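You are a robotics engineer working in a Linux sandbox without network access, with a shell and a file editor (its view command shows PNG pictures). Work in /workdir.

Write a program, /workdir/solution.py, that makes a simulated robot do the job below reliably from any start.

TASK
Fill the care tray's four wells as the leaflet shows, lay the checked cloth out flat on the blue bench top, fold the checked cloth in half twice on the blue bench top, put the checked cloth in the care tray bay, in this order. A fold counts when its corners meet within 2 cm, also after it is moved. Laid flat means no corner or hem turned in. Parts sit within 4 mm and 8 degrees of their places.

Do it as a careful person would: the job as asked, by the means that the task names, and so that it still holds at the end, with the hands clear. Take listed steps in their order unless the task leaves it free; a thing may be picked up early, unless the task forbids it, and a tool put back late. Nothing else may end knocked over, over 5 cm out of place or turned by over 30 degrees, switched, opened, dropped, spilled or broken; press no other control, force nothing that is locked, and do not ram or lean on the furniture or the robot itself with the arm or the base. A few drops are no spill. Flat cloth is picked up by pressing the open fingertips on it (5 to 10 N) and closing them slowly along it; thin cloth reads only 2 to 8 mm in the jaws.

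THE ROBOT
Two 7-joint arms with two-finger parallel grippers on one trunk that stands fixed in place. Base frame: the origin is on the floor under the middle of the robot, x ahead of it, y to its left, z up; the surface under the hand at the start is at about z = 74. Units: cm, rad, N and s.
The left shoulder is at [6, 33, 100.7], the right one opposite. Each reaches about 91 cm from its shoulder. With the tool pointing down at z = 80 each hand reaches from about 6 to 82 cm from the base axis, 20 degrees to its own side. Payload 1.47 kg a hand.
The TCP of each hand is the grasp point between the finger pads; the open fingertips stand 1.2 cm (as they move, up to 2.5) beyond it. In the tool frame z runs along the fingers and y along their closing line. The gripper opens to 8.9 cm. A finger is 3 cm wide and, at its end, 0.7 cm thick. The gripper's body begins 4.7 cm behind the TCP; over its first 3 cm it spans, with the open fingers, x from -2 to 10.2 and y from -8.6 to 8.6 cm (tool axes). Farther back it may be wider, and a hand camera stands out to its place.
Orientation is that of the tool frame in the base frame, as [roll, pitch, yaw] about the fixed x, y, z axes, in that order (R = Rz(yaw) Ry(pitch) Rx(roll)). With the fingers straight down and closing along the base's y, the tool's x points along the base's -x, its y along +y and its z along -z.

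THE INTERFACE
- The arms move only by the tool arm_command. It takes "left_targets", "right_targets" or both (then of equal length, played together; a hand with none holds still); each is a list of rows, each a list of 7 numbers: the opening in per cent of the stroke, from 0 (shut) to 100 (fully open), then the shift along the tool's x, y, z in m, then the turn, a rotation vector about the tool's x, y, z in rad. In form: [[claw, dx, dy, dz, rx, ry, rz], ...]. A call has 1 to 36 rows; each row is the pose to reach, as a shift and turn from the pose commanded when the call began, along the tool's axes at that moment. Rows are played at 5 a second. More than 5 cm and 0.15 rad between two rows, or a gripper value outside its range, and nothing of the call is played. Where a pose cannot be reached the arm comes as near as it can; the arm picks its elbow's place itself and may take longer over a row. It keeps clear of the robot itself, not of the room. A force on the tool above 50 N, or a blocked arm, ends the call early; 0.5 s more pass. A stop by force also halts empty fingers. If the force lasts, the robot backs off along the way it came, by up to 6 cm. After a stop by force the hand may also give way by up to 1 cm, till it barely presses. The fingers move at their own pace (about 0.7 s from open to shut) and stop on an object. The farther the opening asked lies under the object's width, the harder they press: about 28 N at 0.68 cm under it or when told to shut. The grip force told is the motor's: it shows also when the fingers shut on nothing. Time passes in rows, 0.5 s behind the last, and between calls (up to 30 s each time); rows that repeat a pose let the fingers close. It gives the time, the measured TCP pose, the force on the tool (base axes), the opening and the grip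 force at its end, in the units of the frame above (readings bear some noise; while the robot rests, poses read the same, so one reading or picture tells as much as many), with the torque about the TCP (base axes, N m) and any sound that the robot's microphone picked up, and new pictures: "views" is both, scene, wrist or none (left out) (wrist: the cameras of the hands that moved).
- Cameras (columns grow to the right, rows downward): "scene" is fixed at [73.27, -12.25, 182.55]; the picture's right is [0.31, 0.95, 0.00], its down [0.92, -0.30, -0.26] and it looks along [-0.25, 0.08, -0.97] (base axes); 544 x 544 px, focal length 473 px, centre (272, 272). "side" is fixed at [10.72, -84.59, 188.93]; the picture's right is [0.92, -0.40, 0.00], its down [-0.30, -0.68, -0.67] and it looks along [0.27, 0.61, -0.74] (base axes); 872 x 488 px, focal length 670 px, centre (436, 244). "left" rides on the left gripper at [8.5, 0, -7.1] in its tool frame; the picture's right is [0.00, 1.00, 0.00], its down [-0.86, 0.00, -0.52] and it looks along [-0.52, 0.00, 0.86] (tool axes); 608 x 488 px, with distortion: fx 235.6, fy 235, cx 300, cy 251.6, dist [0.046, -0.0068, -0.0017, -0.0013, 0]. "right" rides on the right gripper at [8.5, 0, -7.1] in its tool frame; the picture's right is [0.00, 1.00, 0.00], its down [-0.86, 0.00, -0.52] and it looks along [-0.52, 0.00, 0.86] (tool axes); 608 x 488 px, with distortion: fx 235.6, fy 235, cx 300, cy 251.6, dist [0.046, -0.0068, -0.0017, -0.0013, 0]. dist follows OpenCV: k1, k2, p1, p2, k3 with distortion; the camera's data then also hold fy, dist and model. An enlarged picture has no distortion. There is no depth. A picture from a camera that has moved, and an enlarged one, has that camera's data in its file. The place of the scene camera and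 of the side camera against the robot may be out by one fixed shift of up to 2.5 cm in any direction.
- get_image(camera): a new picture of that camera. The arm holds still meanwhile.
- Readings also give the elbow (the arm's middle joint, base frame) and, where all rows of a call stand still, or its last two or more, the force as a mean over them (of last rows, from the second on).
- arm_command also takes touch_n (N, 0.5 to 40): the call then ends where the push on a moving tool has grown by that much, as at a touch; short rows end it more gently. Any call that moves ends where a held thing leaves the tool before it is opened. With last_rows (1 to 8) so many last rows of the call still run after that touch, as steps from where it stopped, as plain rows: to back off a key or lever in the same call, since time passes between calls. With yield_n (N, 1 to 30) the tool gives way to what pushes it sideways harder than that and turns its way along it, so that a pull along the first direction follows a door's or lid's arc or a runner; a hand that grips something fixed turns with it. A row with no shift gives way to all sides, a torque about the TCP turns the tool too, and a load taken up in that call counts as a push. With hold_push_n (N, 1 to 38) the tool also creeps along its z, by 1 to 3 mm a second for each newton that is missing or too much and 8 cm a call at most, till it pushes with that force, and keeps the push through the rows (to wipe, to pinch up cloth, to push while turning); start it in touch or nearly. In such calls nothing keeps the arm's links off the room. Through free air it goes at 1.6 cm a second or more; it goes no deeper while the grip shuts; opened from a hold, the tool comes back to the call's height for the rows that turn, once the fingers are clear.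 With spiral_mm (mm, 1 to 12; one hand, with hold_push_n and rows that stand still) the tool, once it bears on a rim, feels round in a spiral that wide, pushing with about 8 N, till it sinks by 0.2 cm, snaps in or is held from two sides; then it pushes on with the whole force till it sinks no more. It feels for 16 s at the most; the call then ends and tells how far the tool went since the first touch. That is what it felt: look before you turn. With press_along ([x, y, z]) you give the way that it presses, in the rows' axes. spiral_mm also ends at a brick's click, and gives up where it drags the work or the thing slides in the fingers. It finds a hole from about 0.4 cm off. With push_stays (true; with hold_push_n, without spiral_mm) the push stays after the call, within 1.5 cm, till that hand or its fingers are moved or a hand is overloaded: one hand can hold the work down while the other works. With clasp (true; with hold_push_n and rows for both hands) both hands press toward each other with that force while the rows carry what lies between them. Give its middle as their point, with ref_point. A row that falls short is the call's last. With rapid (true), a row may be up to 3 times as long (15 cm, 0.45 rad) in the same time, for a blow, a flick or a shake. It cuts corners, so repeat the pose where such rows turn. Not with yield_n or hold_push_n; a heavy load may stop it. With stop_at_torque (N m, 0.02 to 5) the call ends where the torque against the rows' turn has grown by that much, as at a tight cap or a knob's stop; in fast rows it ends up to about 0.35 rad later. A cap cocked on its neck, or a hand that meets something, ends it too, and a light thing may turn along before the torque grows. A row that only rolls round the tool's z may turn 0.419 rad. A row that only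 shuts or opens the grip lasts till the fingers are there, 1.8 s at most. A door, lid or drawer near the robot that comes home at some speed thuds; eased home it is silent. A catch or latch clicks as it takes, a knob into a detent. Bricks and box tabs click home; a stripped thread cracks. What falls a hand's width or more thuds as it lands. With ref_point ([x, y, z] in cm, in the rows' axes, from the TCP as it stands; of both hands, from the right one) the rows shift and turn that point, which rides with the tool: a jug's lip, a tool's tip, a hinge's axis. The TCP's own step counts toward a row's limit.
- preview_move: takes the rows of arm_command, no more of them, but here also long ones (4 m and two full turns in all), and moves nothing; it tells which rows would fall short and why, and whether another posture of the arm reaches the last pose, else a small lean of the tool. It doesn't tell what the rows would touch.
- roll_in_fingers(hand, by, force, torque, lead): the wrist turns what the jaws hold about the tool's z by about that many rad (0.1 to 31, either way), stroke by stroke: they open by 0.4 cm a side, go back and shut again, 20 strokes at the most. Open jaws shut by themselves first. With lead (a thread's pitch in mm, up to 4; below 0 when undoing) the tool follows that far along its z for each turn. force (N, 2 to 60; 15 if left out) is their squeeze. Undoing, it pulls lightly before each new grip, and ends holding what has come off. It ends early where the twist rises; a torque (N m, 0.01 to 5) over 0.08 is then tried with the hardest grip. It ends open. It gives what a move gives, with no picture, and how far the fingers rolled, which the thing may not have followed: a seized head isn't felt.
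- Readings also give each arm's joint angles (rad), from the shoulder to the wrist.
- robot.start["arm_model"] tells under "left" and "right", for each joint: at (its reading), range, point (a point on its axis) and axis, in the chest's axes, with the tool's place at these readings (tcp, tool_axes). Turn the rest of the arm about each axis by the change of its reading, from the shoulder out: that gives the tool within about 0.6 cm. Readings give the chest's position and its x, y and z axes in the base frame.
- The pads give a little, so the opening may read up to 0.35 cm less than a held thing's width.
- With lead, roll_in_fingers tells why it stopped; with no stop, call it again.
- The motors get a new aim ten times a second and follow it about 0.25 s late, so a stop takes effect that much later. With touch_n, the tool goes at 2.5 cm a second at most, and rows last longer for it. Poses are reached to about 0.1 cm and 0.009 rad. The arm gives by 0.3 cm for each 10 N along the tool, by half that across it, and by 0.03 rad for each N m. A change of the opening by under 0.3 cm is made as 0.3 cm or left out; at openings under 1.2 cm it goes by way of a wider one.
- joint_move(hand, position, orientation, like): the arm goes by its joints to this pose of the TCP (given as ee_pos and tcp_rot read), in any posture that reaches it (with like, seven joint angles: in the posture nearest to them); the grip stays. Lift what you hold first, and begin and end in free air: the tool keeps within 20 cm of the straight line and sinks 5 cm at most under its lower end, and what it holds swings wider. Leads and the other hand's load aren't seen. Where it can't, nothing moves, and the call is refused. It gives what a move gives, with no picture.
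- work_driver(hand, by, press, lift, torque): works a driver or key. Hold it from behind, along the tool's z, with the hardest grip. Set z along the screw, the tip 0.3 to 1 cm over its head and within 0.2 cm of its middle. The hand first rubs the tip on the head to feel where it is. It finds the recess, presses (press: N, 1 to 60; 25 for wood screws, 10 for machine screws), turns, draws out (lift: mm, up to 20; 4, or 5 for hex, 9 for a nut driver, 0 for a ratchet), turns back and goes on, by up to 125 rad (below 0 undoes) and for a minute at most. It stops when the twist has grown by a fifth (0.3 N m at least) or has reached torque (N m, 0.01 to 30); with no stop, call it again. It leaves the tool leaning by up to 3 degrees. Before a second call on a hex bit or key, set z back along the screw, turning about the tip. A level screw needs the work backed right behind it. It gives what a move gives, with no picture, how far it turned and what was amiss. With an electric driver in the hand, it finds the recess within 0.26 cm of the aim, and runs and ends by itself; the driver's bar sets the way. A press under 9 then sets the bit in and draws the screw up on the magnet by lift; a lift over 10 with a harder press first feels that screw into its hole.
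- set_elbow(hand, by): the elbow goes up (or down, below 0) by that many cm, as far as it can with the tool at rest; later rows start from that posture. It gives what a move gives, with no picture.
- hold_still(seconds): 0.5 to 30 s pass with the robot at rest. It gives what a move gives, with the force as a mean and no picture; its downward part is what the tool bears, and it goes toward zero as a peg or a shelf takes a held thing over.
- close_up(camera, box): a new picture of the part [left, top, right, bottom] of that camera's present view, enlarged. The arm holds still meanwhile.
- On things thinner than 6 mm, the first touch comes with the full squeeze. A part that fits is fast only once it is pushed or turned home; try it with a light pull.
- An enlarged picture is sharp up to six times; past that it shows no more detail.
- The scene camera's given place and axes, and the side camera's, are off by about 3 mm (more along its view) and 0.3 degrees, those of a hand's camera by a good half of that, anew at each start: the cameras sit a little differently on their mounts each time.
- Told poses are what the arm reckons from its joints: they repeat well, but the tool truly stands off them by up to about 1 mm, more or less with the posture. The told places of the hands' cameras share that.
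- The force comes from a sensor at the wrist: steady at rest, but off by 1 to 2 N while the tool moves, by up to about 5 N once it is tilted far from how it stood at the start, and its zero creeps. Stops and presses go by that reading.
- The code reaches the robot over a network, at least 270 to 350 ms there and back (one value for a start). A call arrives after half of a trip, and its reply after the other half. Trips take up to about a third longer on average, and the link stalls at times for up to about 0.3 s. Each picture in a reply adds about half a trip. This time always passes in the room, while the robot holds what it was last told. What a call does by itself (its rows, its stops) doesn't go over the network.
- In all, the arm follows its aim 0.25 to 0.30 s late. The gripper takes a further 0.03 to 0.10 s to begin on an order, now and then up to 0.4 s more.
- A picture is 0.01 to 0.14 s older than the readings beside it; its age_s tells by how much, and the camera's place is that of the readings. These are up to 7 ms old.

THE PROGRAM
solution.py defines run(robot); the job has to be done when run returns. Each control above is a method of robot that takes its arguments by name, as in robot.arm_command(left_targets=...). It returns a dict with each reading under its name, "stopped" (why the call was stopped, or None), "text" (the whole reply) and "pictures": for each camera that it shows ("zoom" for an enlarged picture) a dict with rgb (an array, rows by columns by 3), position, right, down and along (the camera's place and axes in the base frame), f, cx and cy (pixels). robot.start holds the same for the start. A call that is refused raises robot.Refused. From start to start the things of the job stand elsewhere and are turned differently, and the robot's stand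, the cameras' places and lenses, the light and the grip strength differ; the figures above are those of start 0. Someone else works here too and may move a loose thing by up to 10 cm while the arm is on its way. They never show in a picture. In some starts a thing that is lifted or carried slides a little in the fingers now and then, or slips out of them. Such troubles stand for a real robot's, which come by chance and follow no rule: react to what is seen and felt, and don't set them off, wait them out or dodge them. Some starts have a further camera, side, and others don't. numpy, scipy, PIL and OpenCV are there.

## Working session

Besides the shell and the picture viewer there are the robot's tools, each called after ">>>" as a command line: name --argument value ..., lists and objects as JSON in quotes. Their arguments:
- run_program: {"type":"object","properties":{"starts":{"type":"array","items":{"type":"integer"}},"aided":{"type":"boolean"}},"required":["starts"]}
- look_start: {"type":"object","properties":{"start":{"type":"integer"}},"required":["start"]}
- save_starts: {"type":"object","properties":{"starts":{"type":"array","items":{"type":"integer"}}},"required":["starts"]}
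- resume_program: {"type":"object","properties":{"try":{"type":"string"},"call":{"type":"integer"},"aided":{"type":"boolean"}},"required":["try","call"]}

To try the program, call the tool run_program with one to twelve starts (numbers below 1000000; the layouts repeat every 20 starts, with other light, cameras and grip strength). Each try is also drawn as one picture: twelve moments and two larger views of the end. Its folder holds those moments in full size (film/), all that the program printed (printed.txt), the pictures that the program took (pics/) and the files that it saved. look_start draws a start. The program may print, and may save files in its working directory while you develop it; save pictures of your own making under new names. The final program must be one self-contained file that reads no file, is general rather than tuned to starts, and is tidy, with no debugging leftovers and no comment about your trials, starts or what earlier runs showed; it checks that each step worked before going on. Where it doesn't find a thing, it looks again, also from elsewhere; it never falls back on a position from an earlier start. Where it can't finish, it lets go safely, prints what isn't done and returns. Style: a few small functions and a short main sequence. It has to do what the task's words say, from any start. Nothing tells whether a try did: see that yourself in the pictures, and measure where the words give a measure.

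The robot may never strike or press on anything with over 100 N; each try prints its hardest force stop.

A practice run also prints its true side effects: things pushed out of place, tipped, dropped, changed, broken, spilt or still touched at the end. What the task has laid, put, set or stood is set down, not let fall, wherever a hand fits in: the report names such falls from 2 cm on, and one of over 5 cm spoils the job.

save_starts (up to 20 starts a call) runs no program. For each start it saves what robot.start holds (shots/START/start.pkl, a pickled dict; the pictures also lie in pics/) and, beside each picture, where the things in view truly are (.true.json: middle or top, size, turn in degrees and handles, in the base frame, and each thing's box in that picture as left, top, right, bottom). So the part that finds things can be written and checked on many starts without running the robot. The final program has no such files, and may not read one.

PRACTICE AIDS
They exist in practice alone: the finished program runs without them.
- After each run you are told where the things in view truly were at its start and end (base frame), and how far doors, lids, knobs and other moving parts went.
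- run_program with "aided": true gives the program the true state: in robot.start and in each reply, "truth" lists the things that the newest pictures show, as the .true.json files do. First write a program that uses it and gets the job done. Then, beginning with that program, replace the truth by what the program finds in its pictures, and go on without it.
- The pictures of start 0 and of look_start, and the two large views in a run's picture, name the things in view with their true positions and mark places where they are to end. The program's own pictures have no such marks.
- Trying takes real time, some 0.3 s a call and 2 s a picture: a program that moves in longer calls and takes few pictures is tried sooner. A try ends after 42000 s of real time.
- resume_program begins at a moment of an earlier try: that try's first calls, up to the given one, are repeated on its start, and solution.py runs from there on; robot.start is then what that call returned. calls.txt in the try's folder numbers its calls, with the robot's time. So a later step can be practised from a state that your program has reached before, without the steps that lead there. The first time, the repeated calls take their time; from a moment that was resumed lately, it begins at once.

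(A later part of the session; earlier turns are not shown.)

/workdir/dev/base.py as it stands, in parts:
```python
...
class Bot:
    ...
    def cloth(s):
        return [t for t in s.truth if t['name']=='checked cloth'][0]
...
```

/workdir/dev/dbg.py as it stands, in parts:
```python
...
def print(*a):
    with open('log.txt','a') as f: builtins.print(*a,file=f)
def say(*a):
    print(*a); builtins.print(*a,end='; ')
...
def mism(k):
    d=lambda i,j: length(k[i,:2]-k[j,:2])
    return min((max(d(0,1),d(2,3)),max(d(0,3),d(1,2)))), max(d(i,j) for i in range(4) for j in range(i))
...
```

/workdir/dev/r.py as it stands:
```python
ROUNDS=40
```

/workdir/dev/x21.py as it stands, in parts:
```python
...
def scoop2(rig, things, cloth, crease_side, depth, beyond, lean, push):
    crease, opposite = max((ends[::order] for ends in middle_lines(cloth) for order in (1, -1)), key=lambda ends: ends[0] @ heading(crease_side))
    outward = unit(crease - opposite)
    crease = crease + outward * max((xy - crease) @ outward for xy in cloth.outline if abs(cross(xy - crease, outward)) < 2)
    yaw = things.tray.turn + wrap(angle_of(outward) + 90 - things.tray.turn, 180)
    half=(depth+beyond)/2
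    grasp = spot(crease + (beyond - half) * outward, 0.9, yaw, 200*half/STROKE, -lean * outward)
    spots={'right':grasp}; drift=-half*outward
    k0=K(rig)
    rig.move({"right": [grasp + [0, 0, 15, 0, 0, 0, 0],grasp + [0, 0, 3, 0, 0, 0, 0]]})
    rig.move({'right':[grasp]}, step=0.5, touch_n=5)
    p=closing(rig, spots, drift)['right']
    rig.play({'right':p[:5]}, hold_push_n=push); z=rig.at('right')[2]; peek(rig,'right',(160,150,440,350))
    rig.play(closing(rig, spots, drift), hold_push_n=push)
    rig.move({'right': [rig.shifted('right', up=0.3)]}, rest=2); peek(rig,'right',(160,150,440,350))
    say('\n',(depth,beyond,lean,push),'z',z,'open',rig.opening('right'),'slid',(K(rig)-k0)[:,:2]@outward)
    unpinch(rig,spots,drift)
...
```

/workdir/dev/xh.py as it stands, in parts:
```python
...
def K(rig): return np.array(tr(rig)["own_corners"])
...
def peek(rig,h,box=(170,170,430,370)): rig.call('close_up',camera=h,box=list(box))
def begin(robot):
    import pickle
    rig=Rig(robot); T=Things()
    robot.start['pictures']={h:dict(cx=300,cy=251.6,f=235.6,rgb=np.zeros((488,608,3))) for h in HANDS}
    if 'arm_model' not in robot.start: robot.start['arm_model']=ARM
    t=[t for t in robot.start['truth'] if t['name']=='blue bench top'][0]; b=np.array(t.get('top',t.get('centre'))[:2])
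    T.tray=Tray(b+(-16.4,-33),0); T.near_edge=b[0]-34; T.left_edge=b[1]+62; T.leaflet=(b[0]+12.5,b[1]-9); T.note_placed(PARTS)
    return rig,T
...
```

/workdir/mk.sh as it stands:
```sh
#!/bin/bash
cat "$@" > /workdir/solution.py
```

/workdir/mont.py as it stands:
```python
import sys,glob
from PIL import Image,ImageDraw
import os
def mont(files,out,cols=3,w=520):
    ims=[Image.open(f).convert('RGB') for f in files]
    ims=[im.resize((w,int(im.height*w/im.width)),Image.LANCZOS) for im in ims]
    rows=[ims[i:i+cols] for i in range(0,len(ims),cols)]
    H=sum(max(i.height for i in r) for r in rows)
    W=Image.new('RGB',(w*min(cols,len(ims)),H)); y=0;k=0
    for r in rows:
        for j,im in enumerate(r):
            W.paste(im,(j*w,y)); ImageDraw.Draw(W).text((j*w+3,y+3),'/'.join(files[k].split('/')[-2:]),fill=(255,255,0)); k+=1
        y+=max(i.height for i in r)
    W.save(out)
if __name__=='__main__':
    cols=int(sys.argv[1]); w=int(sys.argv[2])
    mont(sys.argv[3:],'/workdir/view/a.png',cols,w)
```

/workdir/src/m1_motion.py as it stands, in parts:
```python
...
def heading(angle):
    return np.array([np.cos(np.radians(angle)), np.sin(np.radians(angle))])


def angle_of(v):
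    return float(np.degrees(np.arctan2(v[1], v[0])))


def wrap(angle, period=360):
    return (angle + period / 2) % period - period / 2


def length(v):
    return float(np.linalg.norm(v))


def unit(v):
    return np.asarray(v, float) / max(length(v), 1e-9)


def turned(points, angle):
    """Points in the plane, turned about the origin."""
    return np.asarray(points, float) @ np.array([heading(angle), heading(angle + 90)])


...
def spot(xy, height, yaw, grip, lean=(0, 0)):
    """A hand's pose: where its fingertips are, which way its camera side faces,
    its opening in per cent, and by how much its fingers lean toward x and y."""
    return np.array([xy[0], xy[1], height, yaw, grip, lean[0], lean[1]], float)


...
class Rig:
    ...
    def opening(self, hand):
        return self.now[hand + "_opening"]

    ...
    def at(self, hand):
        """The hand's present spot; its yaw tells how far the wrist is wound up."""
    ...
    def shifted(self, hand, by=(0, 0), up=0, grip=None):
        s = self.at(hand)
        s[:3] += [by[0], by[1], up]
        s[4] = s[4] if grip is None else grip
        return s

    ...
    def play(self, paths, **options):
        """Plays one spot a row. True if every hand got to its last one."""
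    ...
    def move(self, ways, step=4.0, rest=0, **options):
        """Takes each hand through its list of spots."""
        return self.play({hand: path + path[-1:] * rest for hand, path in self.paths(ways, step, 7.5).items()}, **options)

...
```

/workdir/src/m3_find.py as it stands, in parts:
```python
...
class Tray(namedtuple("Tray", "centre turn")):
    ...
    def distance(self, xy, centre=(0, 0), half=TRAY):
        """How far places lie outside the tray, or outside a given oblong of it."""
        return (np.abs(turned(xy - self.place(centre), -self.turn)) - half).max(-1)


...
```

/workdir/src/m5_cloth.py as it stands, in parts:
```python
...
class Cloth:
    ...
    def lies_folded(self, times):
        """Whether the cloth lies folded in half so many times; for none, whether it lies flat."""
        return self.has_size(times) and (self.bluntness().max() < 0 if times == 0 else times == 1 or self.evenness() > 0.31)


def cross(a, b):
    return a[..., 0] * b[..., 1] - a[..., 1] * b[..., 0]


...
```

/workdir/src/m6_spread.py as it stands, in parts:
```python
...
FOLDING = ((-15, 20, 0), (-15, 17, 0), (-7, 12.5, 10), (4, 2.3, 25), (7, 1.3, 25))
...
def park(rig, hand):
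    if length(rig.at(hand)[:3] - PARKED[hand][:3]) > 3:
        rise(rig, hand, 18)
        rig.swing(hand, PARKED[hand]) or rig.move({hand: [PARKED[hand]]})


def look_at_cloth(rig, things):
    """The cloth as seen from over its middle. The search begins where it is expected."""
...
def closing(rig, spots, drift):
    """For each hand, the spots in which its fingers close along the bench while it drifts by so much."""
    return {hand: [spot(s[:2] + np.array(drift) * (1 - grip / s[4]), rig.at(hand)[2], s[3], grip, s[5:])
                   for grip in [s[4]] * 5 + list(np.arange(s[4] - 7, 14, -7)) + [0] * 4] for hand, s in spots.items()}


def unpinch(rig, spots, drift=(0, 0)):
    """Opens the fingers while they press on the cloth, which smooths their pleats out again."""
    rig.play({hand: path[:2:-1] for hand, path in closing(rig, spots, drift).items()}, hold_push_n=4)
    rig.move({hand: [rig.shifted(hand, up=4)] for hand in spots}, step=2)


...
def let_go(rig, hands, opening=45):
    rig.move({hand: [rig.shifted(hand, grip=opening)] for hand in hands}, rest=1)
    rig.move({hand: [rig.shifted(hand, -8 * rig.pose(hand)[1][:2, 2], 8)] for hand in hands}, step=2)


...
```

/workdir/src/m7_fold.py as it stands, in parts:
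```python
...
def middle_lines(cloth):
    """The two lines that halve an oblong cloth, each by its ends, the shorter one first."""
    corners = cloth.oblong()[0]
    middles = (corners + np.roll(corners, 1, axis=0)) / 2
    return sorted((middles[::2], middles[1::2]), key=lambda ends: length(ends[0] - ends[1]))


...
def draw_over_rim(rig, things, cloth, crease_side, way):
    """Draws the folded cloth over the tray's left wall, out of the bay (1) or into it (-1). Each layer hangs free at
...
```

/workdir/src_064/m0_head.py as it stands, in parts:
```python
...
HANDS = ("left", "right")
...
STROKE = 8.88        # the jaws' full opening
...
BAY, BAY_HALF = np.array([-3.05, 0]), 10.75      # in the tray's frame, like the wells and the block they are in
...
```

```bash
cd /workdir && ls runs/075_start91/pics | head -30; python3 mont.py 4 400 $(ls runs/075_start91/pics/*zoom*.png | python3 -c "
import sys
from PIL import Image
for f in sys.stdin.read().split():
    if Image.open(f).size[0]/Image.open(f).size[1]>1.35: print(f)")
```

```text
253_zoom.json
253_zoom.png
256_zoom.json
256_zoom.png
258_zoom.json
258_zoom.png
262_zoom.json
262_zoom.png
265_zoom.json
265_zoom.png
272_zoom.json
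272_zoom.png
276_zoom.json
276_zoom.png
279_zoom.json
279_zoom.png
285_zoom.json
285_zoom.png
290_zoom.json
290_zoom.png
293_zoom.json
293_zoom.png
299_zoom.json
299_zoom.png
303_zoom.json
303_zoom.png
307_zoom.json
307_zoom.png
313_zoom.json
313_zoom.png
Traceback (most recent call last):
    fh = fp.fileno()
         ^^^^^^^^^
AttributeError: '_idat' object has no attribute 'fileno'

During handling of the above exception, another exception occurred:

Traceback (most recent call last):
  File "/workdir/mont.py", line 17, in <module>
    mont(sys.argv[3:],'/workdir/view/a.png',cols,w)
    ~~~~^^^^^^^^^^^^^^^^^^^^^^^^^^^^^^^^^^^^^^^^^^^
  File "/workdir/mont.py", line 14, in mont
    W.save(out)
    ~~~~~~^^^^^
ValueError: cannot write empty image
```

View /workdir/view/a.png

```bash
cd /workdir && d=runs/075_start91/pics; python3 mont.py 4 400 $d/262_zoom.png $d/276_zoom.png $d/290_zoom.png $d/303_zoom.png $d/265_zoom.png $d/279_zoom.png $d/293_zoom.png $d/307_zoom.png; cat runs/075_start91/calls.txt | grep close_up | tail -16 | awk '{printf $1" "}'
```

```text
204 211 213 215 219 222 228 232 235 241 245 248 254 258 261 267 
```

View /workdir/view/a.png

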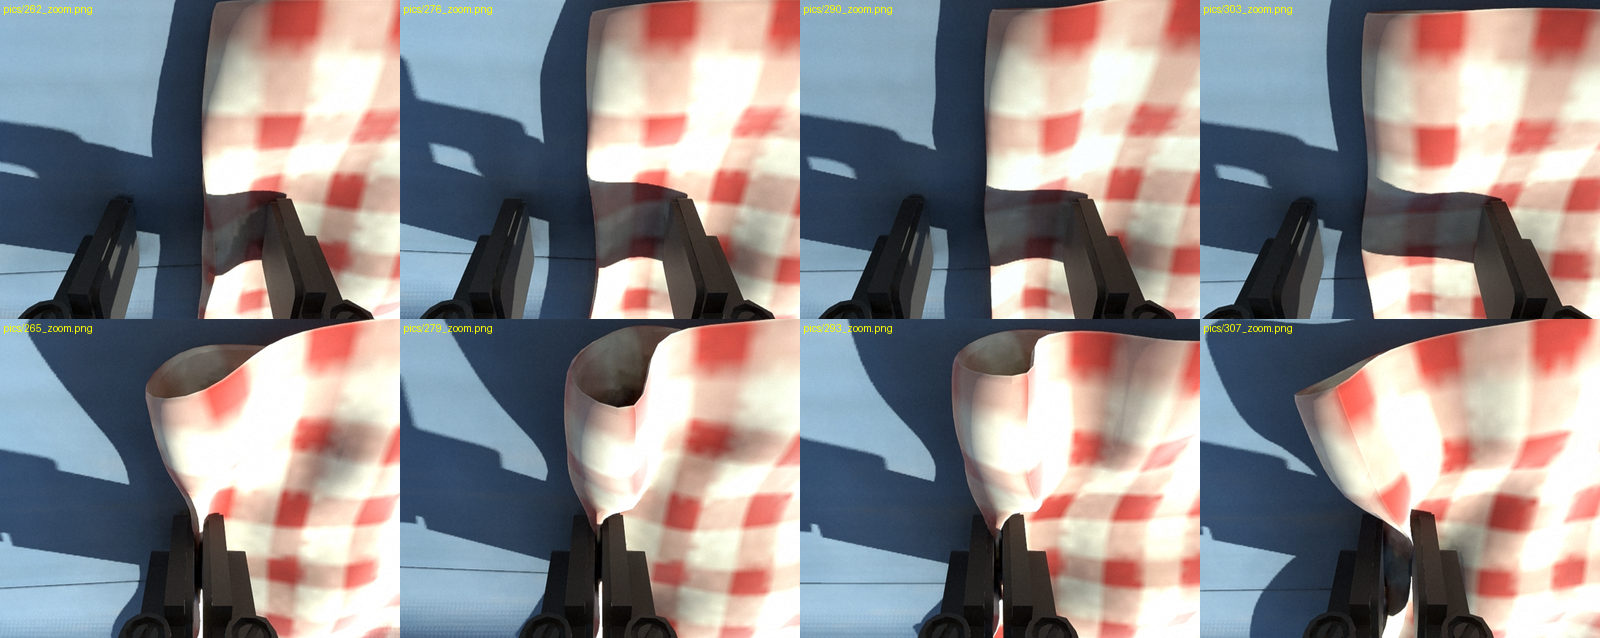

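```bash
cd /workdir
cat > dev/x22.py <<'EOF'
ROUNDS=30
P=dict(push=12,lean=2.5)
def scoop(rig, things, cloth, crease_side):
    crease, opposite = max((ends[::order] for ends in middle_lines(cloth) for order in (1, -1)), key=lambda ends: ends[0] @ heading(crease_side))
    outward = unit(crease - opposite)
    crease = crease + outward * max((xy - crease) @ outward for xy in cloth.outline if abs(cross(xy - crease, outward)) < 2)
    yaw = things.tray.turn + wrap(angle_of(outward) + 90 - things.tray.turn, 180)
    beyond = np.clip(abs(things.tray.distance(crease, BAY, BAY_HALF)) - 1.2, 0.3, 1.6)
    half=2.4
    grasp = spot(crease + (beyond - half) * outward, 0.9, yaw, 54, -P['lean'] * outward)
    spots={'right':grasp}; drift=-half*outward
    k0=K(rig)
    rig.move({"right": [grasp + [0, 0, 15, 0, 0, 0, 0],grasp + [0, 0, 3, 0, 0, 0, 0]]})
    rig.move({'right':[grasp]}, step=0.5, touch_n=5)
    rig.play(closing(rig, spots, drift), hold_push_n=P['push'])
    rig.move({'right': [rig.shifted('right', up=0.3)]}, rest=2); peek(rig,'right',(160,150,440,350))
    say('\n beyond',beyond,'open',rig.opening('right'),'slid',(K(rig)-k0)[:,:2]@outward)
    lifting = [spot(crease - 3.2 * outward, 4, yaw, 0), spot(crease - 7 * outward, 19, yaw, 0)]
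    ok=rig.move({"right": lifting}, step=2.5); say('hang',rig.opening('right'),K(rig)[:,2]-74)
    return ok
def state(rig):
    k=K(rig); say(k[:,0]-k[:,0].mean(),k[:,1]-k[:,1].mean())
def run(robot):
    rig,T=begin(robot); T.cloth=K(rig)[:,:2].mean(0); park(rig,'left'); side=90
    for way in (-1,1,-1,1):
        c=look_at_cloth(rig,T); state(rig); say('bay',T.tray.distance(c.outline,BAY,BAY_HALF).max(),c.lies_folded(2))
        side=draw_over_rim(rig,T,c,side,way) or side
    c=look_at_cloth(rig,T); state(rig)
EOF
./mk.sh src/m[0-7]*.py dev/dbg.py dev/r.py dev/xh.py dev/x22.py
```

```text
(no output)
```

>>> resume_program --try "072_start91" --call 211 --aided true

```text
start 91: the program ran to its end; ended at 678 s after 67 calls; force stops 0; side effects: none; picture: runs/076_start91/film.png
truly, at the start (base frame, cm): flax oil bottle middle [58.4, -43.7, 78.9], turned -39.0 degrees; wax tin middle [50.7, -7.1, 75.7], turned 80.0 degrees; scouring salt jar middle [59.1, -36.5, 77.5], turned -49.0 degrees; pot brush middle [57.6, -21.6, 77.5], turned 89.0 degrees; checked cloth middle [41.1, 31.4, 75.7], its own corners [[36.4, 34.2, 74.1], [30.5, 27.9, 74.7], [46.6, 33.7, 75.7], [49.1, 41.2, 74.4]], 26% lying open; blue bench top top [53.0, 0.0, 74.0], turned -90.0 degrees; care tray bay top [33.5, -33.0, 74.6], turned -90.0 degrees; care tray middle [36.6, -33.0, 75.4], turned -90.0 degrees; leaflet middle [75.5, -29.0, 87.3], turned -90.0 degrees
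truly, at the end (base frame, cm): flax oil bottle middle [47.5, -24.8, 80.3], turned -38.0 degrees; wax tin middle [47.4, -30.3, 77.1], turned 80.0 degrees; scouring salt jar middle [47.5, -35.9, 78.9], turned -45.0 degrees; pot brush middle [47.5, -41.2, 78.9], turned 77.0 degrees; checked cloth middle [34.6, -21.9, 76.0], its own corners [[35.3, -40.7, 74.8], [35.5, -23.9, 74.7], [22.3, -17.8, 74.1], [25.5, -20.6, 77.5]], 30% lying open; blue bench top top [53.0, 0.0, 74.0], turned -90.0 degrees; care tray bay top [33.5, -33.0, 74.6], turned -90.0 degrees; care tray middle [36.6, -33.0, 75.4], turned -90.0 degrees
4: 26% (1.3) [0.0, 0.1, 0.1, -0.3] [-0.4, -0.4, 0.9, -0.2]; bay 20.7 True; 
 beyond 1.6 open 0.24 slid [0.3, 0.3, 0.3, 0.3]; hang 0.24 [0.7, 0.1, 2.2, 2.5]; IN 0.24; 20: 29% (3.5) [5.1, 2.0, -4.0, -3.2] [-0.2, 1.4, -0.3, -0.9]; bay 2.0 False; 
 beyond 1.6 open 0.24 slid [-0.4, 0.1, -0.4, -0.7]; hang 0.24 [0.7, 0.7, 2.7, 3.0]; OUT FAILED 0.24; 37: 29% (4.2) [6.3, 4.6, -7.6, -3.4] [-4.5, -1.3, 2.8, 2.8]; bay 18.5 False; 
 beyond 1.6 open 0.29 slid [-2.4, 0.0, -0.6, 0.3]; hang 0.29 [18.9, 0.7, 0.1, 2.7]; IN 0.29; 55: 32% [4.4, 6.6, -7.0, -3.9] [-14.7, 1.8, 8.0, 5.0]; bay 12.7 False; 
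 beyond 1.6 open 0.8 slid [-1.5, -0.2, 0.0, -0.1]; hang 0.03 [0.8, 0.7, 0.1, 3.5]; OUT FAILED 0.03; 67: 31% [5.6, 5.9, -7.3, -4.1] [-15.0, 1.9, 8.0, 5.1];
```

```bash
cd /workdir; cat dev/t_f2.py; python3 dev/t_f2.py 2>&1 | cut -c1-250 | head -60
```

```text
import sys,re,glob,numpy as np
np.set_printoptions(precision=1,suppress=True,linewidth=200)
for f in sorted(sum((glob.glob(f'/workdir/runs/{a}*/log.txt') for a in sys.argv[1:]),[])):
    L=open(f).read().split('\n'); hang=None
    for i,l in enumerate(L):
        if 'hang t' in l: hang=np.array(eval(re.search(r'corners (\[\[.*\]\])',l).group(1)))
        if l.startswith('FOLD2') and 'FAILED' not in l and 'FOLDED' in L[i+1]:
            k=np.array(eval(L[i+1].split('z ')[1])); d=float(l.split()[1]); u=np.array([np.cos(np.radians(d)),np.sin(np.radians(d))])
            a=hang[:,:2]@u; a-=a.mean()
            low=[0,1] if a[:2].sum()>0 else [2,3]
            alt=[0,3] if a[[0,3]].sum()>0 else [1,2]
            if a[alt].sum()>a[low].sum(): low=alt
            up=[j for j in range(4) if j not in low]
            b=max(low,key=lambda j:k[j,0]); il=sum(low)-b
            t=[j for j in up if (j-b)%2][0]; iu=sum(up)-t; o=[b,il,iu,t]
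            print(f.split('/')[-2],'hang z',hang[o,2]-74,'ahead',a[o],'| final',k[o,0]-k[il,0],'side',np.abs(k[o,1])-abs(k[il,1]),'z',k[o,2],'tail',k[il,0])
```

```bash
cd /workdir && python3 dev/t_f2.py 064 065 066 067 068 07 2>&1 | cut -c1-250 | head -60; sed -n 113,140p src/m6_spread.py >/dev/null; grep -n "^def plans" -A27 src/m6_spread.py
```

```text
064_start80 hang z [4.  3.1 3.4 3.5] ahead [ 1.1  0.8 -0.8 -1.1] | final [1.9 0.  0.5 0.3] side [0.2 0.  0.3 0.7] z [0.2 0.2 0.9 1.1] tail -6.6
064_start81 hang z [0.1 0.1 4.1 2. ] ahead [ 5.  -0.1 -3.9 -1. ] | final [6.2 0.  3.9 3.7] side [1.3 0.  8.2 7.6] z [0.1 0.2 0.2 0.2] tail -10.4
064_start81 hang z [0.6 0.1 3.9 1.9] ahead [ 2.9  1.8 -4.  -0.7] | final [1.3 0.  4.1 3.1] side [1.9 0.  6.9 6.9] z [0.1 0.5 0.3 0.1] tail -10.3
064_start82 hang z [2.3 1.3 1.8 2.4] ahead [ 2.3  1.1 -1.2 -2.1] | final [2.  0.  0.1 0.4] side [0.2 0.  0.  0.5] z [0.1 0.1 0.3 0.4] tail -8.6
064_start83 hang z [2.2 1.1 1.1 1.9] ahead [ 0.8  0.7 -0.4 -1.1] | final [ 1.6  0.  -0.2  0.2] side [0.2 0.  0.  0.5] z [0.1 0.2 0.4 0.7] tail -8.6
064_start84 hang z [3.  2.8 2.3 4.5] ahead [ 2.1  0.6 -1.1 -1.6] | final [ 1.2  0.  -0.4  1.1] side [0.4 0.  0.  0.3] z [0.1 0.2 0.6 0.8] tail -7.4
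064_start84 hang z [3.6 3.4 3.7 4.6] ahead [ 2.5  0.8 -1.1 -2.2] | final [2.1 0.  0.  0.2] side [ 0.2  0.  -0.2  0.5] z [0.1 0.2 0.3 0.6] tail -6.5
064_start85 hang z [3.6 3.  3.6 3.7] ahead [ 1.9  1.6 -1.2 -2.4] | final [1.3 0.  0.1 0.2] side [0.  0.  0.7 1.2] z [0.1 0.2 1.  1.4] tail -6.7
064_start86 hang z [3.7 2.1 1.7 4.4] ahead [ 0.6  1.2 -1.  -0.7] | final [ 2.7  0.  -0.3  1.7] side [2.  0.  1.  1.3] z [0.5 0.1 0.3 0.3] tail -8.1
064_start87 hang z [4.5 3.2 3.2 4. ] ahead [ 1.7  1.5 -1.5 -1.7] | final [1.4 0.  0.  0.3] side [0.3 0.  0.4 0.9] z [0.1 0.1 0.2 0.3] tail -6.8
064_start89 hang z [2.4 1.7 2.  3. ] ahead [ 2.   1.3 -1.  -2.3] | final [ 1.4  0.  -0.2  0.6] side [-0.1  0.  -0.3  0.7] z [0.1 0.1 0.1 0.7] tail -8.1
064_start90 hang z [2.2 1.4 1.4 2. ] ahead [ 1.8  0.9 -0.5 -2.3] | final [ 1.8  0.  -0.3  0. ] side [ 0.   0.  -0.4  0.4] z [0.1 0.1 0.2 0.7] tail -8.4
064_start91 hang z [3.9 3.3 3.2 3.4] ahead [ 1.1  0.6 -0.5 -1.2] | final [ 1.8  0.  -0.1  0.1] side [1.1 0.  0.1 0.8] z [0.1 0.1 0.3 0.5] tail -6.5
074_start91 hang z [4.1 0.1 4.  3.7] ahead [ 1.6  1.6 -1.5 -1.8] | final [5.6 0.  3.6 3. ] side [4.  0.  3.5 3.6] z [0.1 0.1 0.1 0.2] tail -9.2
113:def plans(things, pinches, laying, facing, directions, merit=0, width=None):
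114-    """Plans to pinch the cloth and lay it with its facing side toward each of some directions."""
115-    centre = np.mean([pinch.xy for pinch in pinches.values()], axis=0)
116-    span = np.ptp([pinch.xy @ heading(facing + 90) for pinch in pinches.values()])
117-    width = span if width is None else width
118-    height = min(laying.course[0][1], 20 if span else np.inf)
119-    for rank, direction in enumerate(directions):
120-        ways, worth = {}, merit - 0.15 * rank
121-        for hand, (xy, own, opening) in pinches.items():
122-            side = np.sign(round((xy - centre) @ heading(facing + 90)))
123-            yaw, aside = facing + 90 * side, side * max(14 - span / 2, 0) * heading(facing + 90)
124-            way = [spot(xy + aside, 16, yaw + wrap(own - facing), opening), spot(xy, 0.5, yaw + wrap(own - facing), opening),
125-                   spot(xy, 4, yaw + wrap(own - facing), 0), spot(xy, height, yaw, 0)]
126-            for apart, (ahead, high, lead) in [(min(span, width), laying.course[0])] + [(width, p) for p in laying.course]:
127-                way.append(spot(home_of(things) + turned((ahead, side * apart / 2), direction), high,
128-                                yaw + wrap(direction - facing), 0, -lead * heading(direction)))
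129-            way = np.array(way)
130-            turn, ease = best_way_round(things, hand, way[ONTO:], 0.4 * abs(side) + 9 * (0 < span < 24), settled=1)
131-            way[:, 3] += turn
132-            way[ONTO] = reaching(hand, way[ONTO], level=True)
133-            way[ACROSS:, :2] -= home_of(things)
134-            ways[hand], worth = way, worth + ease - 0.1 * length(way[ONTO, 5:])
135-        middle, room = best_middle(things, laying, {hand: way[TAUT:] for hand, way in ways.items()}, direction)
136-        for way in ways.values():
137-            way[ACROSS:, :2] += middle
138-        if room > -4 and hands_clear(ways) and all(
139-                can_pinch(things, hand, way[ONTO]) and winding(hand, way) < 170 for hand, way in ways.items()):
140-            yield Plan(worth + room, ways, middle, direction, laying)
```

```bash
cd /workdir && python3 - <<'EOF'
s=open('dev/x22.py').read()
s=s.replace("P=dict(push=12,lean=2.5)","P=dict(push=12,lean=2.5,depth=3.9)")
s=s.replace("1.2, 0.3, 1.6)\n    half=2.4","1.2, 0.3, 1.2)\n    half=(P['depth']+beyond)/2")
s=s.replace("0.9, yaw, 54,","0.9, yaw, 200*half/STROKE,")
s=s.replace("    lifting = [spot(crease - 3.2","    if rig.opening('right')<0.3: unpinch(rig,spots,drift); return False\n    lifting = [spot(crease - P['depth']")
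open('dev/x22.py','w').write(s)
EOF
./mk.sh src/m[0-7]*.py dev/dbg.py dev/r.py dev/xh.py dev/x22.py
```

```text
(no output)
```

>>> resume_program --try "072_start91" --call 211 --aided true

```text
start 91: the program ran to its end; ended at 668 s after 67 calls; force stops 0; side effects: none; picture: runs/077_start91/film.png
truly, at the start (base frame, cm): flax oil bottle middle [58.4, -43.7, 78.9], turned -39.0 degrees; wax tin middle [50.7, -7.1, 75.7], turned 80.0 degrees; scouring salt jar middle [59.1, -36.5, 77.5], turned -49.0 degrees; pot brush middle [57.6, -21.6, 77.5], turned 89.0 degrees; checked cloth middle [41.1, 31.4, 75.7], its own corners [[36.4, 34.2, 74.1], [30.5, 27.9, 74.7], [46.6, 33.7, 75.7], [49.1, 41.2, 74.4]], 26% lying open; blue bench top top [53.0, 0.0, 74.0], turned -90.0 degrees; care tray bay top [33.5, -33.0, 74.6], turned -90.0 degrees; care tray middle [36.6, -33.0, 75.4], turned -90.0 degrees; leaflet middle [75.5, -29.0, 87.3], turned -90.0 degrees
truly, at the end (base frame, cm): flax oil bottle middle [47.1, -26.8, 80.3], turned -35.0 degrees; wax tin middle [47.1, -32.2, 77.1], turned 81.0 degrees; scouring salt jar middle [47.3, -37.8, 78.9], turned -44.0 degrees; pot brush middle [47.4, -43.2, 78.9], turned 78.0 degrees; checked cloth middle [33.9, -15.1, 74.8], its own corners [[27.5, -23.7, 74.2], [27.4, -22.7, 74.2], [27.5, -21.2, 74.1], [27.4, -23.8, 74.4]], 26% lying open; blue bench top top [53.0, 0.0, 74.0], turned -90.0 degrees; care tray bay top [33.3, -35.3, 74.6], turned -89.0 degrees; care tray middle [36.4, -35.3, 75.4], turned -89.0 degrees
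4: 27% (1.3) [0.0, 0.1, 0.1, -0.3] [-0.4, -0.4, 0.9, -0.2]; bay 20.8 True; 
 beyond 1.2 open 0.4 slid [0.6, 0.4, 0.4, 0.7]; hang 0.4 [2.7, 2.6, 2.8, 2.8]; IN 0.4; 20: 27% (2.5) [0.8, -0.6, -1.3, 1.2] [-0.0, 0.1, 0.1, -0.1]; bay -0.5 False; 
 beyond 1.2 open 0.4 slid [1.2, 1.3, 1.6, 1.2]; hang 0.4 [3.5, 3.5, 4.9, 3.8]; OUT FAILED 0.4; 37: 26% (2.0) [0.0, -0.1, 0.1, 0.0] [-0.5, -0.0, 1.3, -0.7]; bay 20.6 True; 
 beyond 1.2 open 0.0 slid [0.0, 0.1, 0.0, 0.1]; IN FAILED 5.09; 52: 25% (1.4) [-0.3, 0.0, 0.2, 0.0] [-0.3, -0.3, 1.0, -0.3]; bay 17.4 True; 
 beyond 0.3 open 0.0 slid [-1.7, -1.7, -0.6, -1.6]; OUT FAILED 4.24; 67: 26% (2.6) [0.0, -0.1, 0.0, -0.1] [-0.9, 0.1, 1.6, -1.0];
```

```bash
cd /workdir && cut -c1-260 runs/077_start91/log.txt | grep -v "^$" | head -50; ls runs/077_start91/pics/*.png | wc -l; python3 mont.py 5 320 $(ls runs/077_start91/pics/*zoom*.png | tail -n +3 | head -15)
```

```text
LOOK call 4 t 536.0 area 26.5 true 0.26 [[26.2, -19.3, 74.6], [26.3, -19.3, 74.5], [26.3, -18.0, 74.1], [25.9, -19.1, 74.7]] sides [16.9 17.9 17.1 16.8] gaps [0.6 0.4 0.4 0.8] mism 1.2 1.3 blunt [-0.5 -0.7 -0.7 -0. ] even 0.41
[0.0, 0.1, 0.1, -0.3] [-0.4, -0.4, 0.9, -0.2]
bay 20.8 True
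 beyond 1.2 open 0.4 slid [0.6, 0.4, 0.4, 0.7]
hang 0.4 [2.7, 2.6, 2.8, 2.8]
   hang t 557.5 corners [[27.0, -13.9, 77.1], [26.9, -13.5, 77.1], [25.8, -12.0, 77.3], [27.6, -15.0, 77.2]] open 0.07 top 94.5
    right [33.2, -12.9, 19.0, 0.1, 0.0, 0.0, -0.2] F [0.1, 0.4, -0.5] open 0.4 ff 27.9 q [0.3, -0.5, 0.3, 2.5, 0.1, 1.1, 0.5]
IN 0.4
LOOK call 20 t 572.8 area 27.1 true 0.27 [[27.5, -23.1, 74.8], [26.1, -23.0, 74.7], [25.4, -23.0, 74.8], [27.9, -23.2, 74.7]] sides [17.2 16.9 16.6 18.5] gaps [0.6 0.  1.6 0.5] mism 0.7 2.5 blunt [-0.4 -1.1  1.3 -0.6] even 0.37
[0.8, -0.6, -1.3, 1.2] [-0.0, 0.1, 0.1, -0.1]
bay -0.5 False
 beyond 1.2 open 0.4 slid [1.2, 1.3, 1.6, 1.2]
hang 0.4 [3.5, 3.5, 4.9, 3.8]
   hang t 590.3 corners [[26.9, -30.0, 77.6], [26.7, -29.3, 77.6], [27.0, -25.9, 79.1], [26.3, -30.4, 77.8]] open 0.07 top 95.0
    right [33.2, -29.2, 19.0, -0.4, 0.0, -0.2, -0.0] F [0.2, 0.3, -0.4] open 0.4 ff 27.5 q [-1.5, -0.6, 1.1, 2.3, -2.5, -1.2, 2.5]
OUT FAILED 0.4
LOOK call 37 t 610.1 area 26.1 true 0.26 [[26.9, -20.4, 74.4], [26.8, -19.9, 74.2], [27.0, -18.6, 74.1], [26.9, -20.6, 74.6]] sides [16.1 17.7 17.2 17.2] gaps [0.3 0.4 0.7 0.6] mism 1.3 2.0 blunt [-0.6 -0.7 -0.3 -0.3] even 0.38
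[0.0, -0.1, 0.1, 0.0] [-0.5, -0.0, 1.3, -0.7]
bay 20.6 True
   STOP call 41 t=619.9 stopped in row 4 (right hand): the force on the tool changed by as much as was asked; the 
 beyond 1.2 open 0.0 slid [0.0, 0.1, 0.0, 0.1]
   hang t 630.6 corners [[26.9, -22.2, 74.3], [27.2, -22.2, 74.1], [27.4, -20.9, 74.1], [27.2, -22.2, 74.5]] open 0.25 top 77.2
    right [35.0, -18.4, 4.0, 8.0, 57.4, -0.6, 2.6] F [0.4, 0.5, 0.0] open 5.09 ff 0.1 q [0.4, -0.2, 0.1, 2.8, 0.1, 0.5, 0.2]
IN FAILED 5.09
LOOK call 52 t 639.2 area 25.5 true 0.25 [[26.9, -22.2, 74.3], [27.2, -22.2, 74.1], [27.4, -20.9, 74.1], [27.2, -22.2, 74.5]] sides [16.7 16.2 17.2 17.2] gaps [0.5 0.  0.9 0.5] mism 1.3 1.4 blunt [-0.5 -1.1 -0.1 -0.5] even 0.37
[-0.3, 0.0, 0.2, 0.0] [-0.3, -0.3, 1.0, -0.3]
bay 17.4 True
   STOP call 56 t=648.6 stopped in row 4 (right hand): the force on the tool changed by as much as was asked; the 
 beyond 0.3 open 0.0 slid [-1.7, -1.7, -0.6, -1.6]
   hang t 658.4 corners [[27.5, -23.7, 74.2], [27.4, -22.7, 74.2], [27.5, -21.2, 74.1], [27.4, -23.8, 74.4]] open 0.26 top 76.8
    right [35.2, -20.4, 4.4, 6.3, 47.3, -0.3, 2.4] F [0.3, 0.7, 0.1] open 4.24 ff 0.1 q [0.4, -0.2, 0.0, 2.8, 0.1, 0.5, 0.2]
OUT FAILED 4.24
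LOOK call 67 t 666.9 area 26.0 true 0.26 [[27.5, -23.7, 74.2], [27.4, -22.7, 74.2], [27.5, -21.2, 74.1], [27.4, -23.8, 74.4]] sides [17.3 16.5 16.5 17.7] gaps [0.6 0.4 1.3 0.8] mism 1.5 2.6 blunt [-0.5 -0.7  0.7 -0.1] even 0.37
[0.0, -0.1, 0.0, -0.1] [-0.9, 0.1, 1.6, -1.0]
15
```

View /workdir/view/a.png

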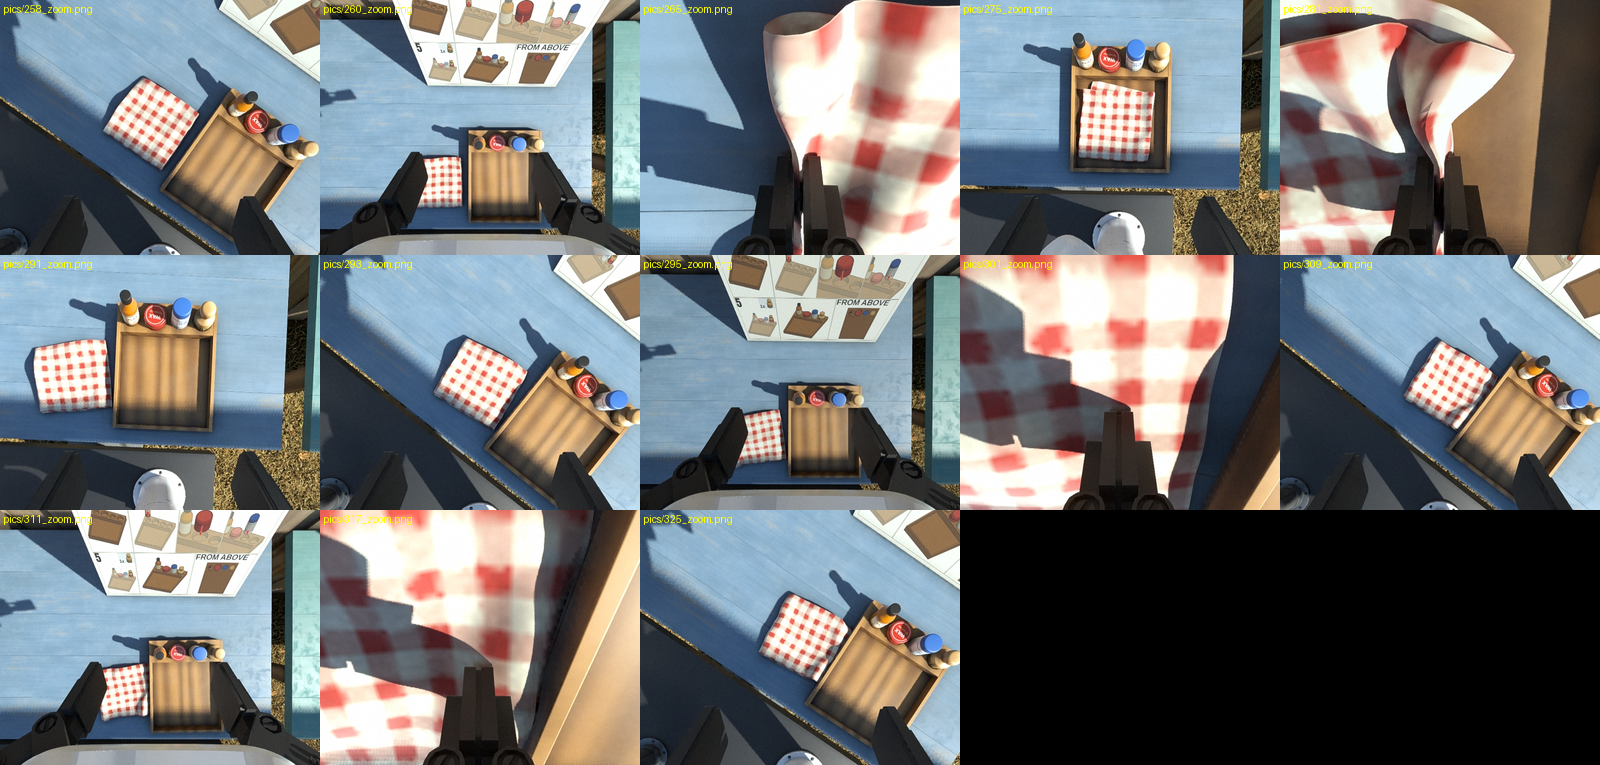

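```bash
cd /workdir
for r in 80 82 90 91; do echo == $r; grep -n -B7 -A2 "^FOLD2" runs/064_start$r/log.txt | grep -E "LOOK call|plan merit|hang t|left \[|right \[|doubled" | cut -c1-170 | tail -7; done; grep -n "" runs/064_start90/calls.txt | sed -n 1,3p
```

```text
== 80
127-   pinch left [44.8, 19.7, 0.2, 120.1, 0.0, -0.2, -0.1] F [-0.1, -0.5, 0.5] open 0.39 ff 27.9 q [-1.8, -0.4, 2.1, 2.4, 0.6, 0.6, 2.0]
128-   doubled left [44.8, 19.7, 3.7, 120.0, 0.0, -0.2, -0.1] F [-0.2, -0.4, 0.2] open 0.39 ff 27.7 q [-1.6, -0.3, 1.9, 2.4, 0.5, 0.6, 2.1]
129-   doubled right [51.1, 8.7, 0.8, -60.3, 0.0, -0.0, -0.0] F [-0.5, -0.1, 0.6] open 0.48 ff 17.4 q [0.8, 0.7, -0.1, 1.6, 0.1, 0.8, 1.8]
130-   hang t 546.1 corners [[65.9, 10.3, 77.5], [65.6, 10.1, 77.4], [63.9, 10.1, 77.1], [63.8, 9.4, 78.0]] open 0.07 top 93.9
131-    left [60.8, 23.6, 17.0, 105.0, 0.0, 0.3, 0.1] F [-0.5, -0.5, 0.3] open 0.39 ff 27.7 q [-0.7, 0.5, 1.1, 1.7, -0.5, 1.2, 2.3]
132-    right [64.1, 11.4, 17.0, -75.0, 0.0, 9.1, 6.9] F [-0.4, -0.2, -0.7] open 0.48 ff 17.0 q [0.7, 0.8, -0.1, 1.0, 0.1, 1.1, 1.9]
135-LOOK call 234 t 566.9 area 26.1 true 0.26 [[56.7, 5.5, 75.1], [56.4, 5.9, 74.9], [56.8, 6.3, 74.2], [55.0, 5.6, 74.2]] sides [17.3 16.7 16.7 17.3] gaps [0.4 0.2 0.1 0
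== 82
113-   pinch left [48.8, 23.5, 0.2, 119.7, 0.0, -0.1, 0.1] F [0.6, -0.6, 0.7] open 0.6 ff 4.6 q [-0.6, 0.4, 0.8, 2.3, -0.5, 0.6, 2.7]
114-   doubled left [48.8, 23.5, 3.7, 119.8, 0.0, -0.1, 0.1] F [0.1, -0.1, -0.1] open 0.6 ff 4.2 q [-0.7, 0.3, 0.9, 2.3, -0.4, 0.6, 2.6]
115-   doubled right [54.9, 12.5, 0.7, -60.3, 0.0, -0.1, -0.3] F [-0.2, 0.6, -0.3] open 0.64 ff 3.0 q [0.9, 0.9, -0.2, 1.2, 0.2, 1.0, 1.7]
116-   hang t 568.8 corners [[65.7, 15.2, 75.3], [67.7, 16.5, 75.8], [68.8, 16.0, 76.4], [64.5, 15.0, 76.3]] open 0.07 top 92.8
117-    left [61.8, 29.0, 17.0, 104.8, 0.0, 0.1, -0.0] F [0.5, -0.5, 0.0] open 0.6 ff 4.5 q [-0.7, 0.5, 0.9, 1.7, -0.4, 1.2, 2.2]
118-    right [65.1, 16.8, 17.0, -75.1, 0.0, 15.4, 13.0] F [0.3, 0.0, -0.7] open 0.6 ff 3.2 q [0.8, 0.9, -0.2, 1.0, 0.2, 1.0, 1.9]
121-LOOK call 234 t 590.9 area 26.4 true 0.27 [[59.4, 13.3, 74.1], [59.3, 13.3, 74.3], [59.2, 12.8, 74.4], [57.6, 12.6, 74.1]] sides [17.1 16.7 17.3 17.2] gaps [0.1 0.3 0
== 90
250-   pinch left [53.6, 10.0, 0.2, 120.7, 0.0, 0.1, -0.2] F [-0.2, -0.1, 0.7] open 0.52 ff 17.0 q [-0.2, 0.6, 0.7, 2.0, -0.6, 0.7, 2.9]
251-   doubled left [53.6, 10.0, 3.6, 120.7, 0.0, 0.1, -0.2] F [-0.2, 0.2, -0.1] open 0.52 ff 17.0 q [-0.2, 0.6, 0.7, 2.0, -0.5, 0.8, 2.9]
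252-   doubled right [60.0, -1.0, 0.6, -59.4, 0.0, 0.1, -0.1] F [0.3, 0.5, -0.1] open 0.6 ff 5.1 q [0.6, 0.8, -0.1, 1.5, 0.1, 0.9, 1.5]
253-   hang t 1316.7 corners [[69.1, 0.0, 75.4], [68.1, 0.2, 76.2], [72.3, 0.3, 76.0], [70.4, 0.6, 75.4]] open 0.08 top 92.6
254-    left [66.6, 14.1, 17.0, 104.7, 0.0, 0.2, 0.3] F [-0.2, 0.3, 0.0] open 0.52 ff 16.9 q [-0.2, 0.7, 0.8, 1.3, -0.5, 1.3, 2.4]
255-    right [69.9, 1.8, 16.9, -75.2, 0.0, 9.9, 5.1] F [-0.1, 0.6, -0.3] open 0.6 ff 5.2 q [0.6, 0.8, -0.2, 1.0, 0.1, 1.1, 1.8]
258-LOOK call 506 t 1340.2 area 26.7 true 0.26 [[64.0, -1.7, 74.1], [62.3, -2.2, 74.1], [64.1, -2.1, 74.7], [64.2, -1.3, 74.2]] sides [17.2 16.8 17.3 17.5] gaps [0.2 0.2 
== 91
96-   pinch right [43.5, 3.6, 0.2, -119.5, 0.0, 0.3, -0.1] F [0.3, 1.0, 2.3] open 0.45 ff 27.8 q [0.5, 0.5, 0.2, 2.0, -0.2, 0.6, 3.0]
97-   doubled right [43.5, 3.5, 3.6, -119.6, 0.0, 0.3, -0.2] F [0.0, 0.3, -0.5] open 0.45 ff 27.7 q [0.5, 0.4, 0.3, 2.0, -0.2, 0.7, 3.0]
98-   doubled left [49.6, 14.2, 0.8, 60.7, 0.0, 0.2, -0.0] F [0.2, 0.0, 2.8] open 0.45 ff 28.1 q [-0.2, 0.4, 0.6, 2.2, -0.4, 0.6, 1.8]
99-   hang t 459.3 corners [[59.8, 21.0, 77.3], [60.8, 21.6, 77.2], [61.6, 21.2, 77.4], [59.2, 21.5, 77.9]] open 0.08 top 93.9
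100-    right [64.1, 7.1, 17.0, -74.9, 0.0, 4.9, 3.2] F [-0.2, 0.3, -0.2] open 0.4 ff 28.1 q [0.5, 0.8, 0.3, 0.9, -0.2, 1.3, 2.0]
101-    left [60.9, 19.0, 17.0, 105.2, 0.0, -0.1, 0.1] F [0.6, -0.2, -0.2] open 0.45 ff 28.1 q [-0.2, 0.4, 0.6, 1.7, -0.2, 1.1, 2.2]
104-LOOK call 194 t 484.3 area 26.8 true 0.26 [[52.0, 19.5, 74.1], [52.0, 19.6, 74.3], [51.7, 20.2, 74.5], [49.9, 20.1, 74.1]] sides [17.2 17.  17.5 17.1] gaps [0.3 0.2 0
1:1 3.7 s joint_move
2:2 5.4 s arm_command
3:3 9.6 s joint_move
```

```bash
cd /workdir && grep -n " 56[0-9]\.\| 57[0-9]\." runs/064_start82/calls.txt; grep "plan merit" runs/064_start82/log.txt | tail -1; grep "^FOLD2" -A1 runs/064_start82/log.txt
cat > dev/x23.py <<'EOF'
ROUNDS=30
def pair(mid,direction,half,ahead,high,lead,tilt,yaws,hem):
    out={}
    for h,side in sides.items():
        up=1 if h==hem else -1
        across=heading(direction+90)*side
        lean=-lead*heading(direction)+tilt*up*across
        out[h]=spot(mid+ahead*heading(direction)+half*np.cos(np.radians(tilt))*across,high+up*half*np.sin(np.radians(tilt)),yaws[h],0,lean)
    return out
def run(robot):
    global sides
    rig,T=begin(robot); direction=DIRECTION; hem=HEM
    rig.grip={h:0 for h in HANDS}
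    a={h:rig.at(h) for h in HANDS}; c=(a['left'][:2]+a['right'][:2])/2; half=length(a['left'][:2]-a['right'][:2])/2
    mid=c+15*heading(direction); yaws={h:a[h][3] for h in HANDS}
    sides={h:np.sign((a[h][:2]-c)@heading(direction+90)) for h in HANDS}
    def go(course,**o):
        ps=[pair(mid,direction,half,*p,yaws,hem) for p in course]
        return rig.move({h:[p[h] for p in ps] for h in HANDS},**o)
    def state(tag):
        k=K(rig); r=np.c_[turned(k[:,:2]-mid,-direction),k[:,2]-74][ORDER]; say(tag,r[:,0]-r[1,0],r[:,1]-r[1,1],r[:,2],np.round(mism(k)[1],1))
    for name,course in VARIANTS:
        ok=go([(-15,20,0,0),course[0]],step=3,rest=3); state('\n'+name+' hang')
        ok=go(course[1:],step=2) and ok; state('laid %s'%ok)
        if (name,course)!=VARIANTS[-1]: go([(4,4,15,0),(-4,13,0,0),(-10,20,0,0)],step=3)
    let_go(rig,HANDS,30); state('\nfree'); T.cloth=mid; look_at_cloth(rig,T)
DIRECTION,HEM,ORDER=195,'right',[3,0,1,2]
def tilted(t): return ((-15,18.5,0,t),(-7,12.5,10,t),(-2,8,15,t),(4,2.3,25,0),(7,1.3,25,0))
VARIANTS=[('t15',tilted(15)),('flat',tuple(p+(0,) for p in FOLDING[1:])),('t-15',tilted(-15)),('t25',tilted(25))]
EOF
./mk.sh src/m[0-7]*.py dev/dbg.py dev/r.py dev/xh.py dev/x23.py
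```

```text
222:222 562.3 s arm_command
223:223 567.0 s arm_command
224:224 568.8 s arm_command
225:225 572.6 s arm_command
226:226 574.2 s arm_command
227:227 577.1 s arm_command
228:228 578.6 s arm_command
  plan merit 1.5 [49. 19.] 195 {'left': [[49.0, 23.0, 120.0], [62.0, 29.0, 105.0], [41.0, 23.0, 105.0]], 'right': [[55.0, 13.0, 300.0], [65.0, 17.0, 285.0], [44.0, 11.0, 285.0]]}
FOLD2 195
  FOLDED ahead/side/z [[-8.6, 8.2, 0.1], [-8.5, 8.2, 0.3], [-8.2, 8.7, 0.4], [-6.6, 8.4, 0.1]]
```

>>> resume_program --try "064_start82" --call 224 --aided true

```text
start 82: the program ran to its end; ended at 626 s after 20 calls; force stops 0; side effects: none; picture: runs/078_start82/film.png
truly, at the start (base frame, cm): flax oil bottle middle [59.7, -39.8, 78.9], turned 18.0 degrees; wax tin middle [56.9, 8.3, 75.7], turned 19.0 degrees; scouring salt jar middle [65.5, -24.8, 77.5], turned 177.0 degrees; pot brush middle [59.8, -3.4, 77.5], turned -91.0 degrees; checked cloth middle [58.6, 44.3, 75.7], its own corners [[53.2, 51.0, 74.1], [46.3, 44.6, 75.2], [68.2, 44.4, 74.1], [64.5, 54.7, 74.1]], 28% lying open; blue bench top top [63.0, 10.0, 74.0], turned -90.0 degrees; care tray bay top [43.5, -23.0, 74.6], turned -90.0 degrees; care tray middle [46.6, -23.0, 75.4], turned -90.0 degrees; leaflet middle [82.7, -29.0, 87.3], turned -92.0 degrees
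truly, at the end (base frame, cm): flax oil bottle middle [57.5, -14.8, 80.3], turned 14.0 degrees; wax tin middle [57.4, -20.3, 77.1], turned -70.0 degrees; scouring salt jar middle [57.4, -25.8, 78.9], turned -121.0 degrees; pot brush middle [57.5, -31.1, 78.9], turned -150.0 degrees; checked cloth middle [51.1, 17.4, 74.4], its own corners [[57.9, 8.1, 74.1], [59.8, 9.9, 74.1], [59.6, 9.3, 74.2], [55.4, 8.1, 74.1]], 28% lying open; blue bench top top [63.0, 10.0, 74.0], turned -90.0 degrees; care tray bay top [43.5, -23.0, 74.6], turned -90.0 degrees

t15 hang [1.8, 0.0, -2.5, -3.8] [-1.2, 0.0, -2.2, -1.4] [5.9, 5.5, 5.8, 6.7] 5.5; laid True [1.7, 0.0, -0.9, -0.8] [0.2, 0.0, -1.0, -0.8] [0.1, 0.1, 0.1, 0.3] 2.8; 
flat hang [0.0, 0.0, -2.6, -3.0] [-0.3, 0.0, -0.3, -0.1] [2.2, 1.3, 1.7, 2.1] 3.1; laid True [1.6, 0.0, -0.1, 0.2] [-0.1, 0.0, -0.4, 0.3] [0.1, 0.1, 0.2, 0.4] 1.7; 
t-15 hang [0.8, 0.0, -1.3, -1.7] [-0.1, 0.0, -0.6, 0.5] [2.2, 1.2, 1.9, 2.1] 2.6; laid True [1.4, 0.0, -0.2, 0.1] [-0.6, 0.0, -0.3, 0.8] [0.1, 0.1, 0.2, 0.4] 1.9; 
t25 hang [0.1, 0.0, -2.3, -3.0] [-0.2, 0.0, 0.6, -0.0] [6.5, 5.8, 6.4, 6.9] 3.2; laid False [2.3, 0.0, -2.4, -2.0] [-0.6, 0.0, -1.2, -0.7] [0.1, 0.1, 0.1, 0.2] 4.8; 
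free [2.4, 0.0, -2.3, -2.0] [-0.6, 0.0, -1.2, -0.7] [0.1, 0.1, 0.1, 0.2] 4.8; 20: 28% (4.8)
```

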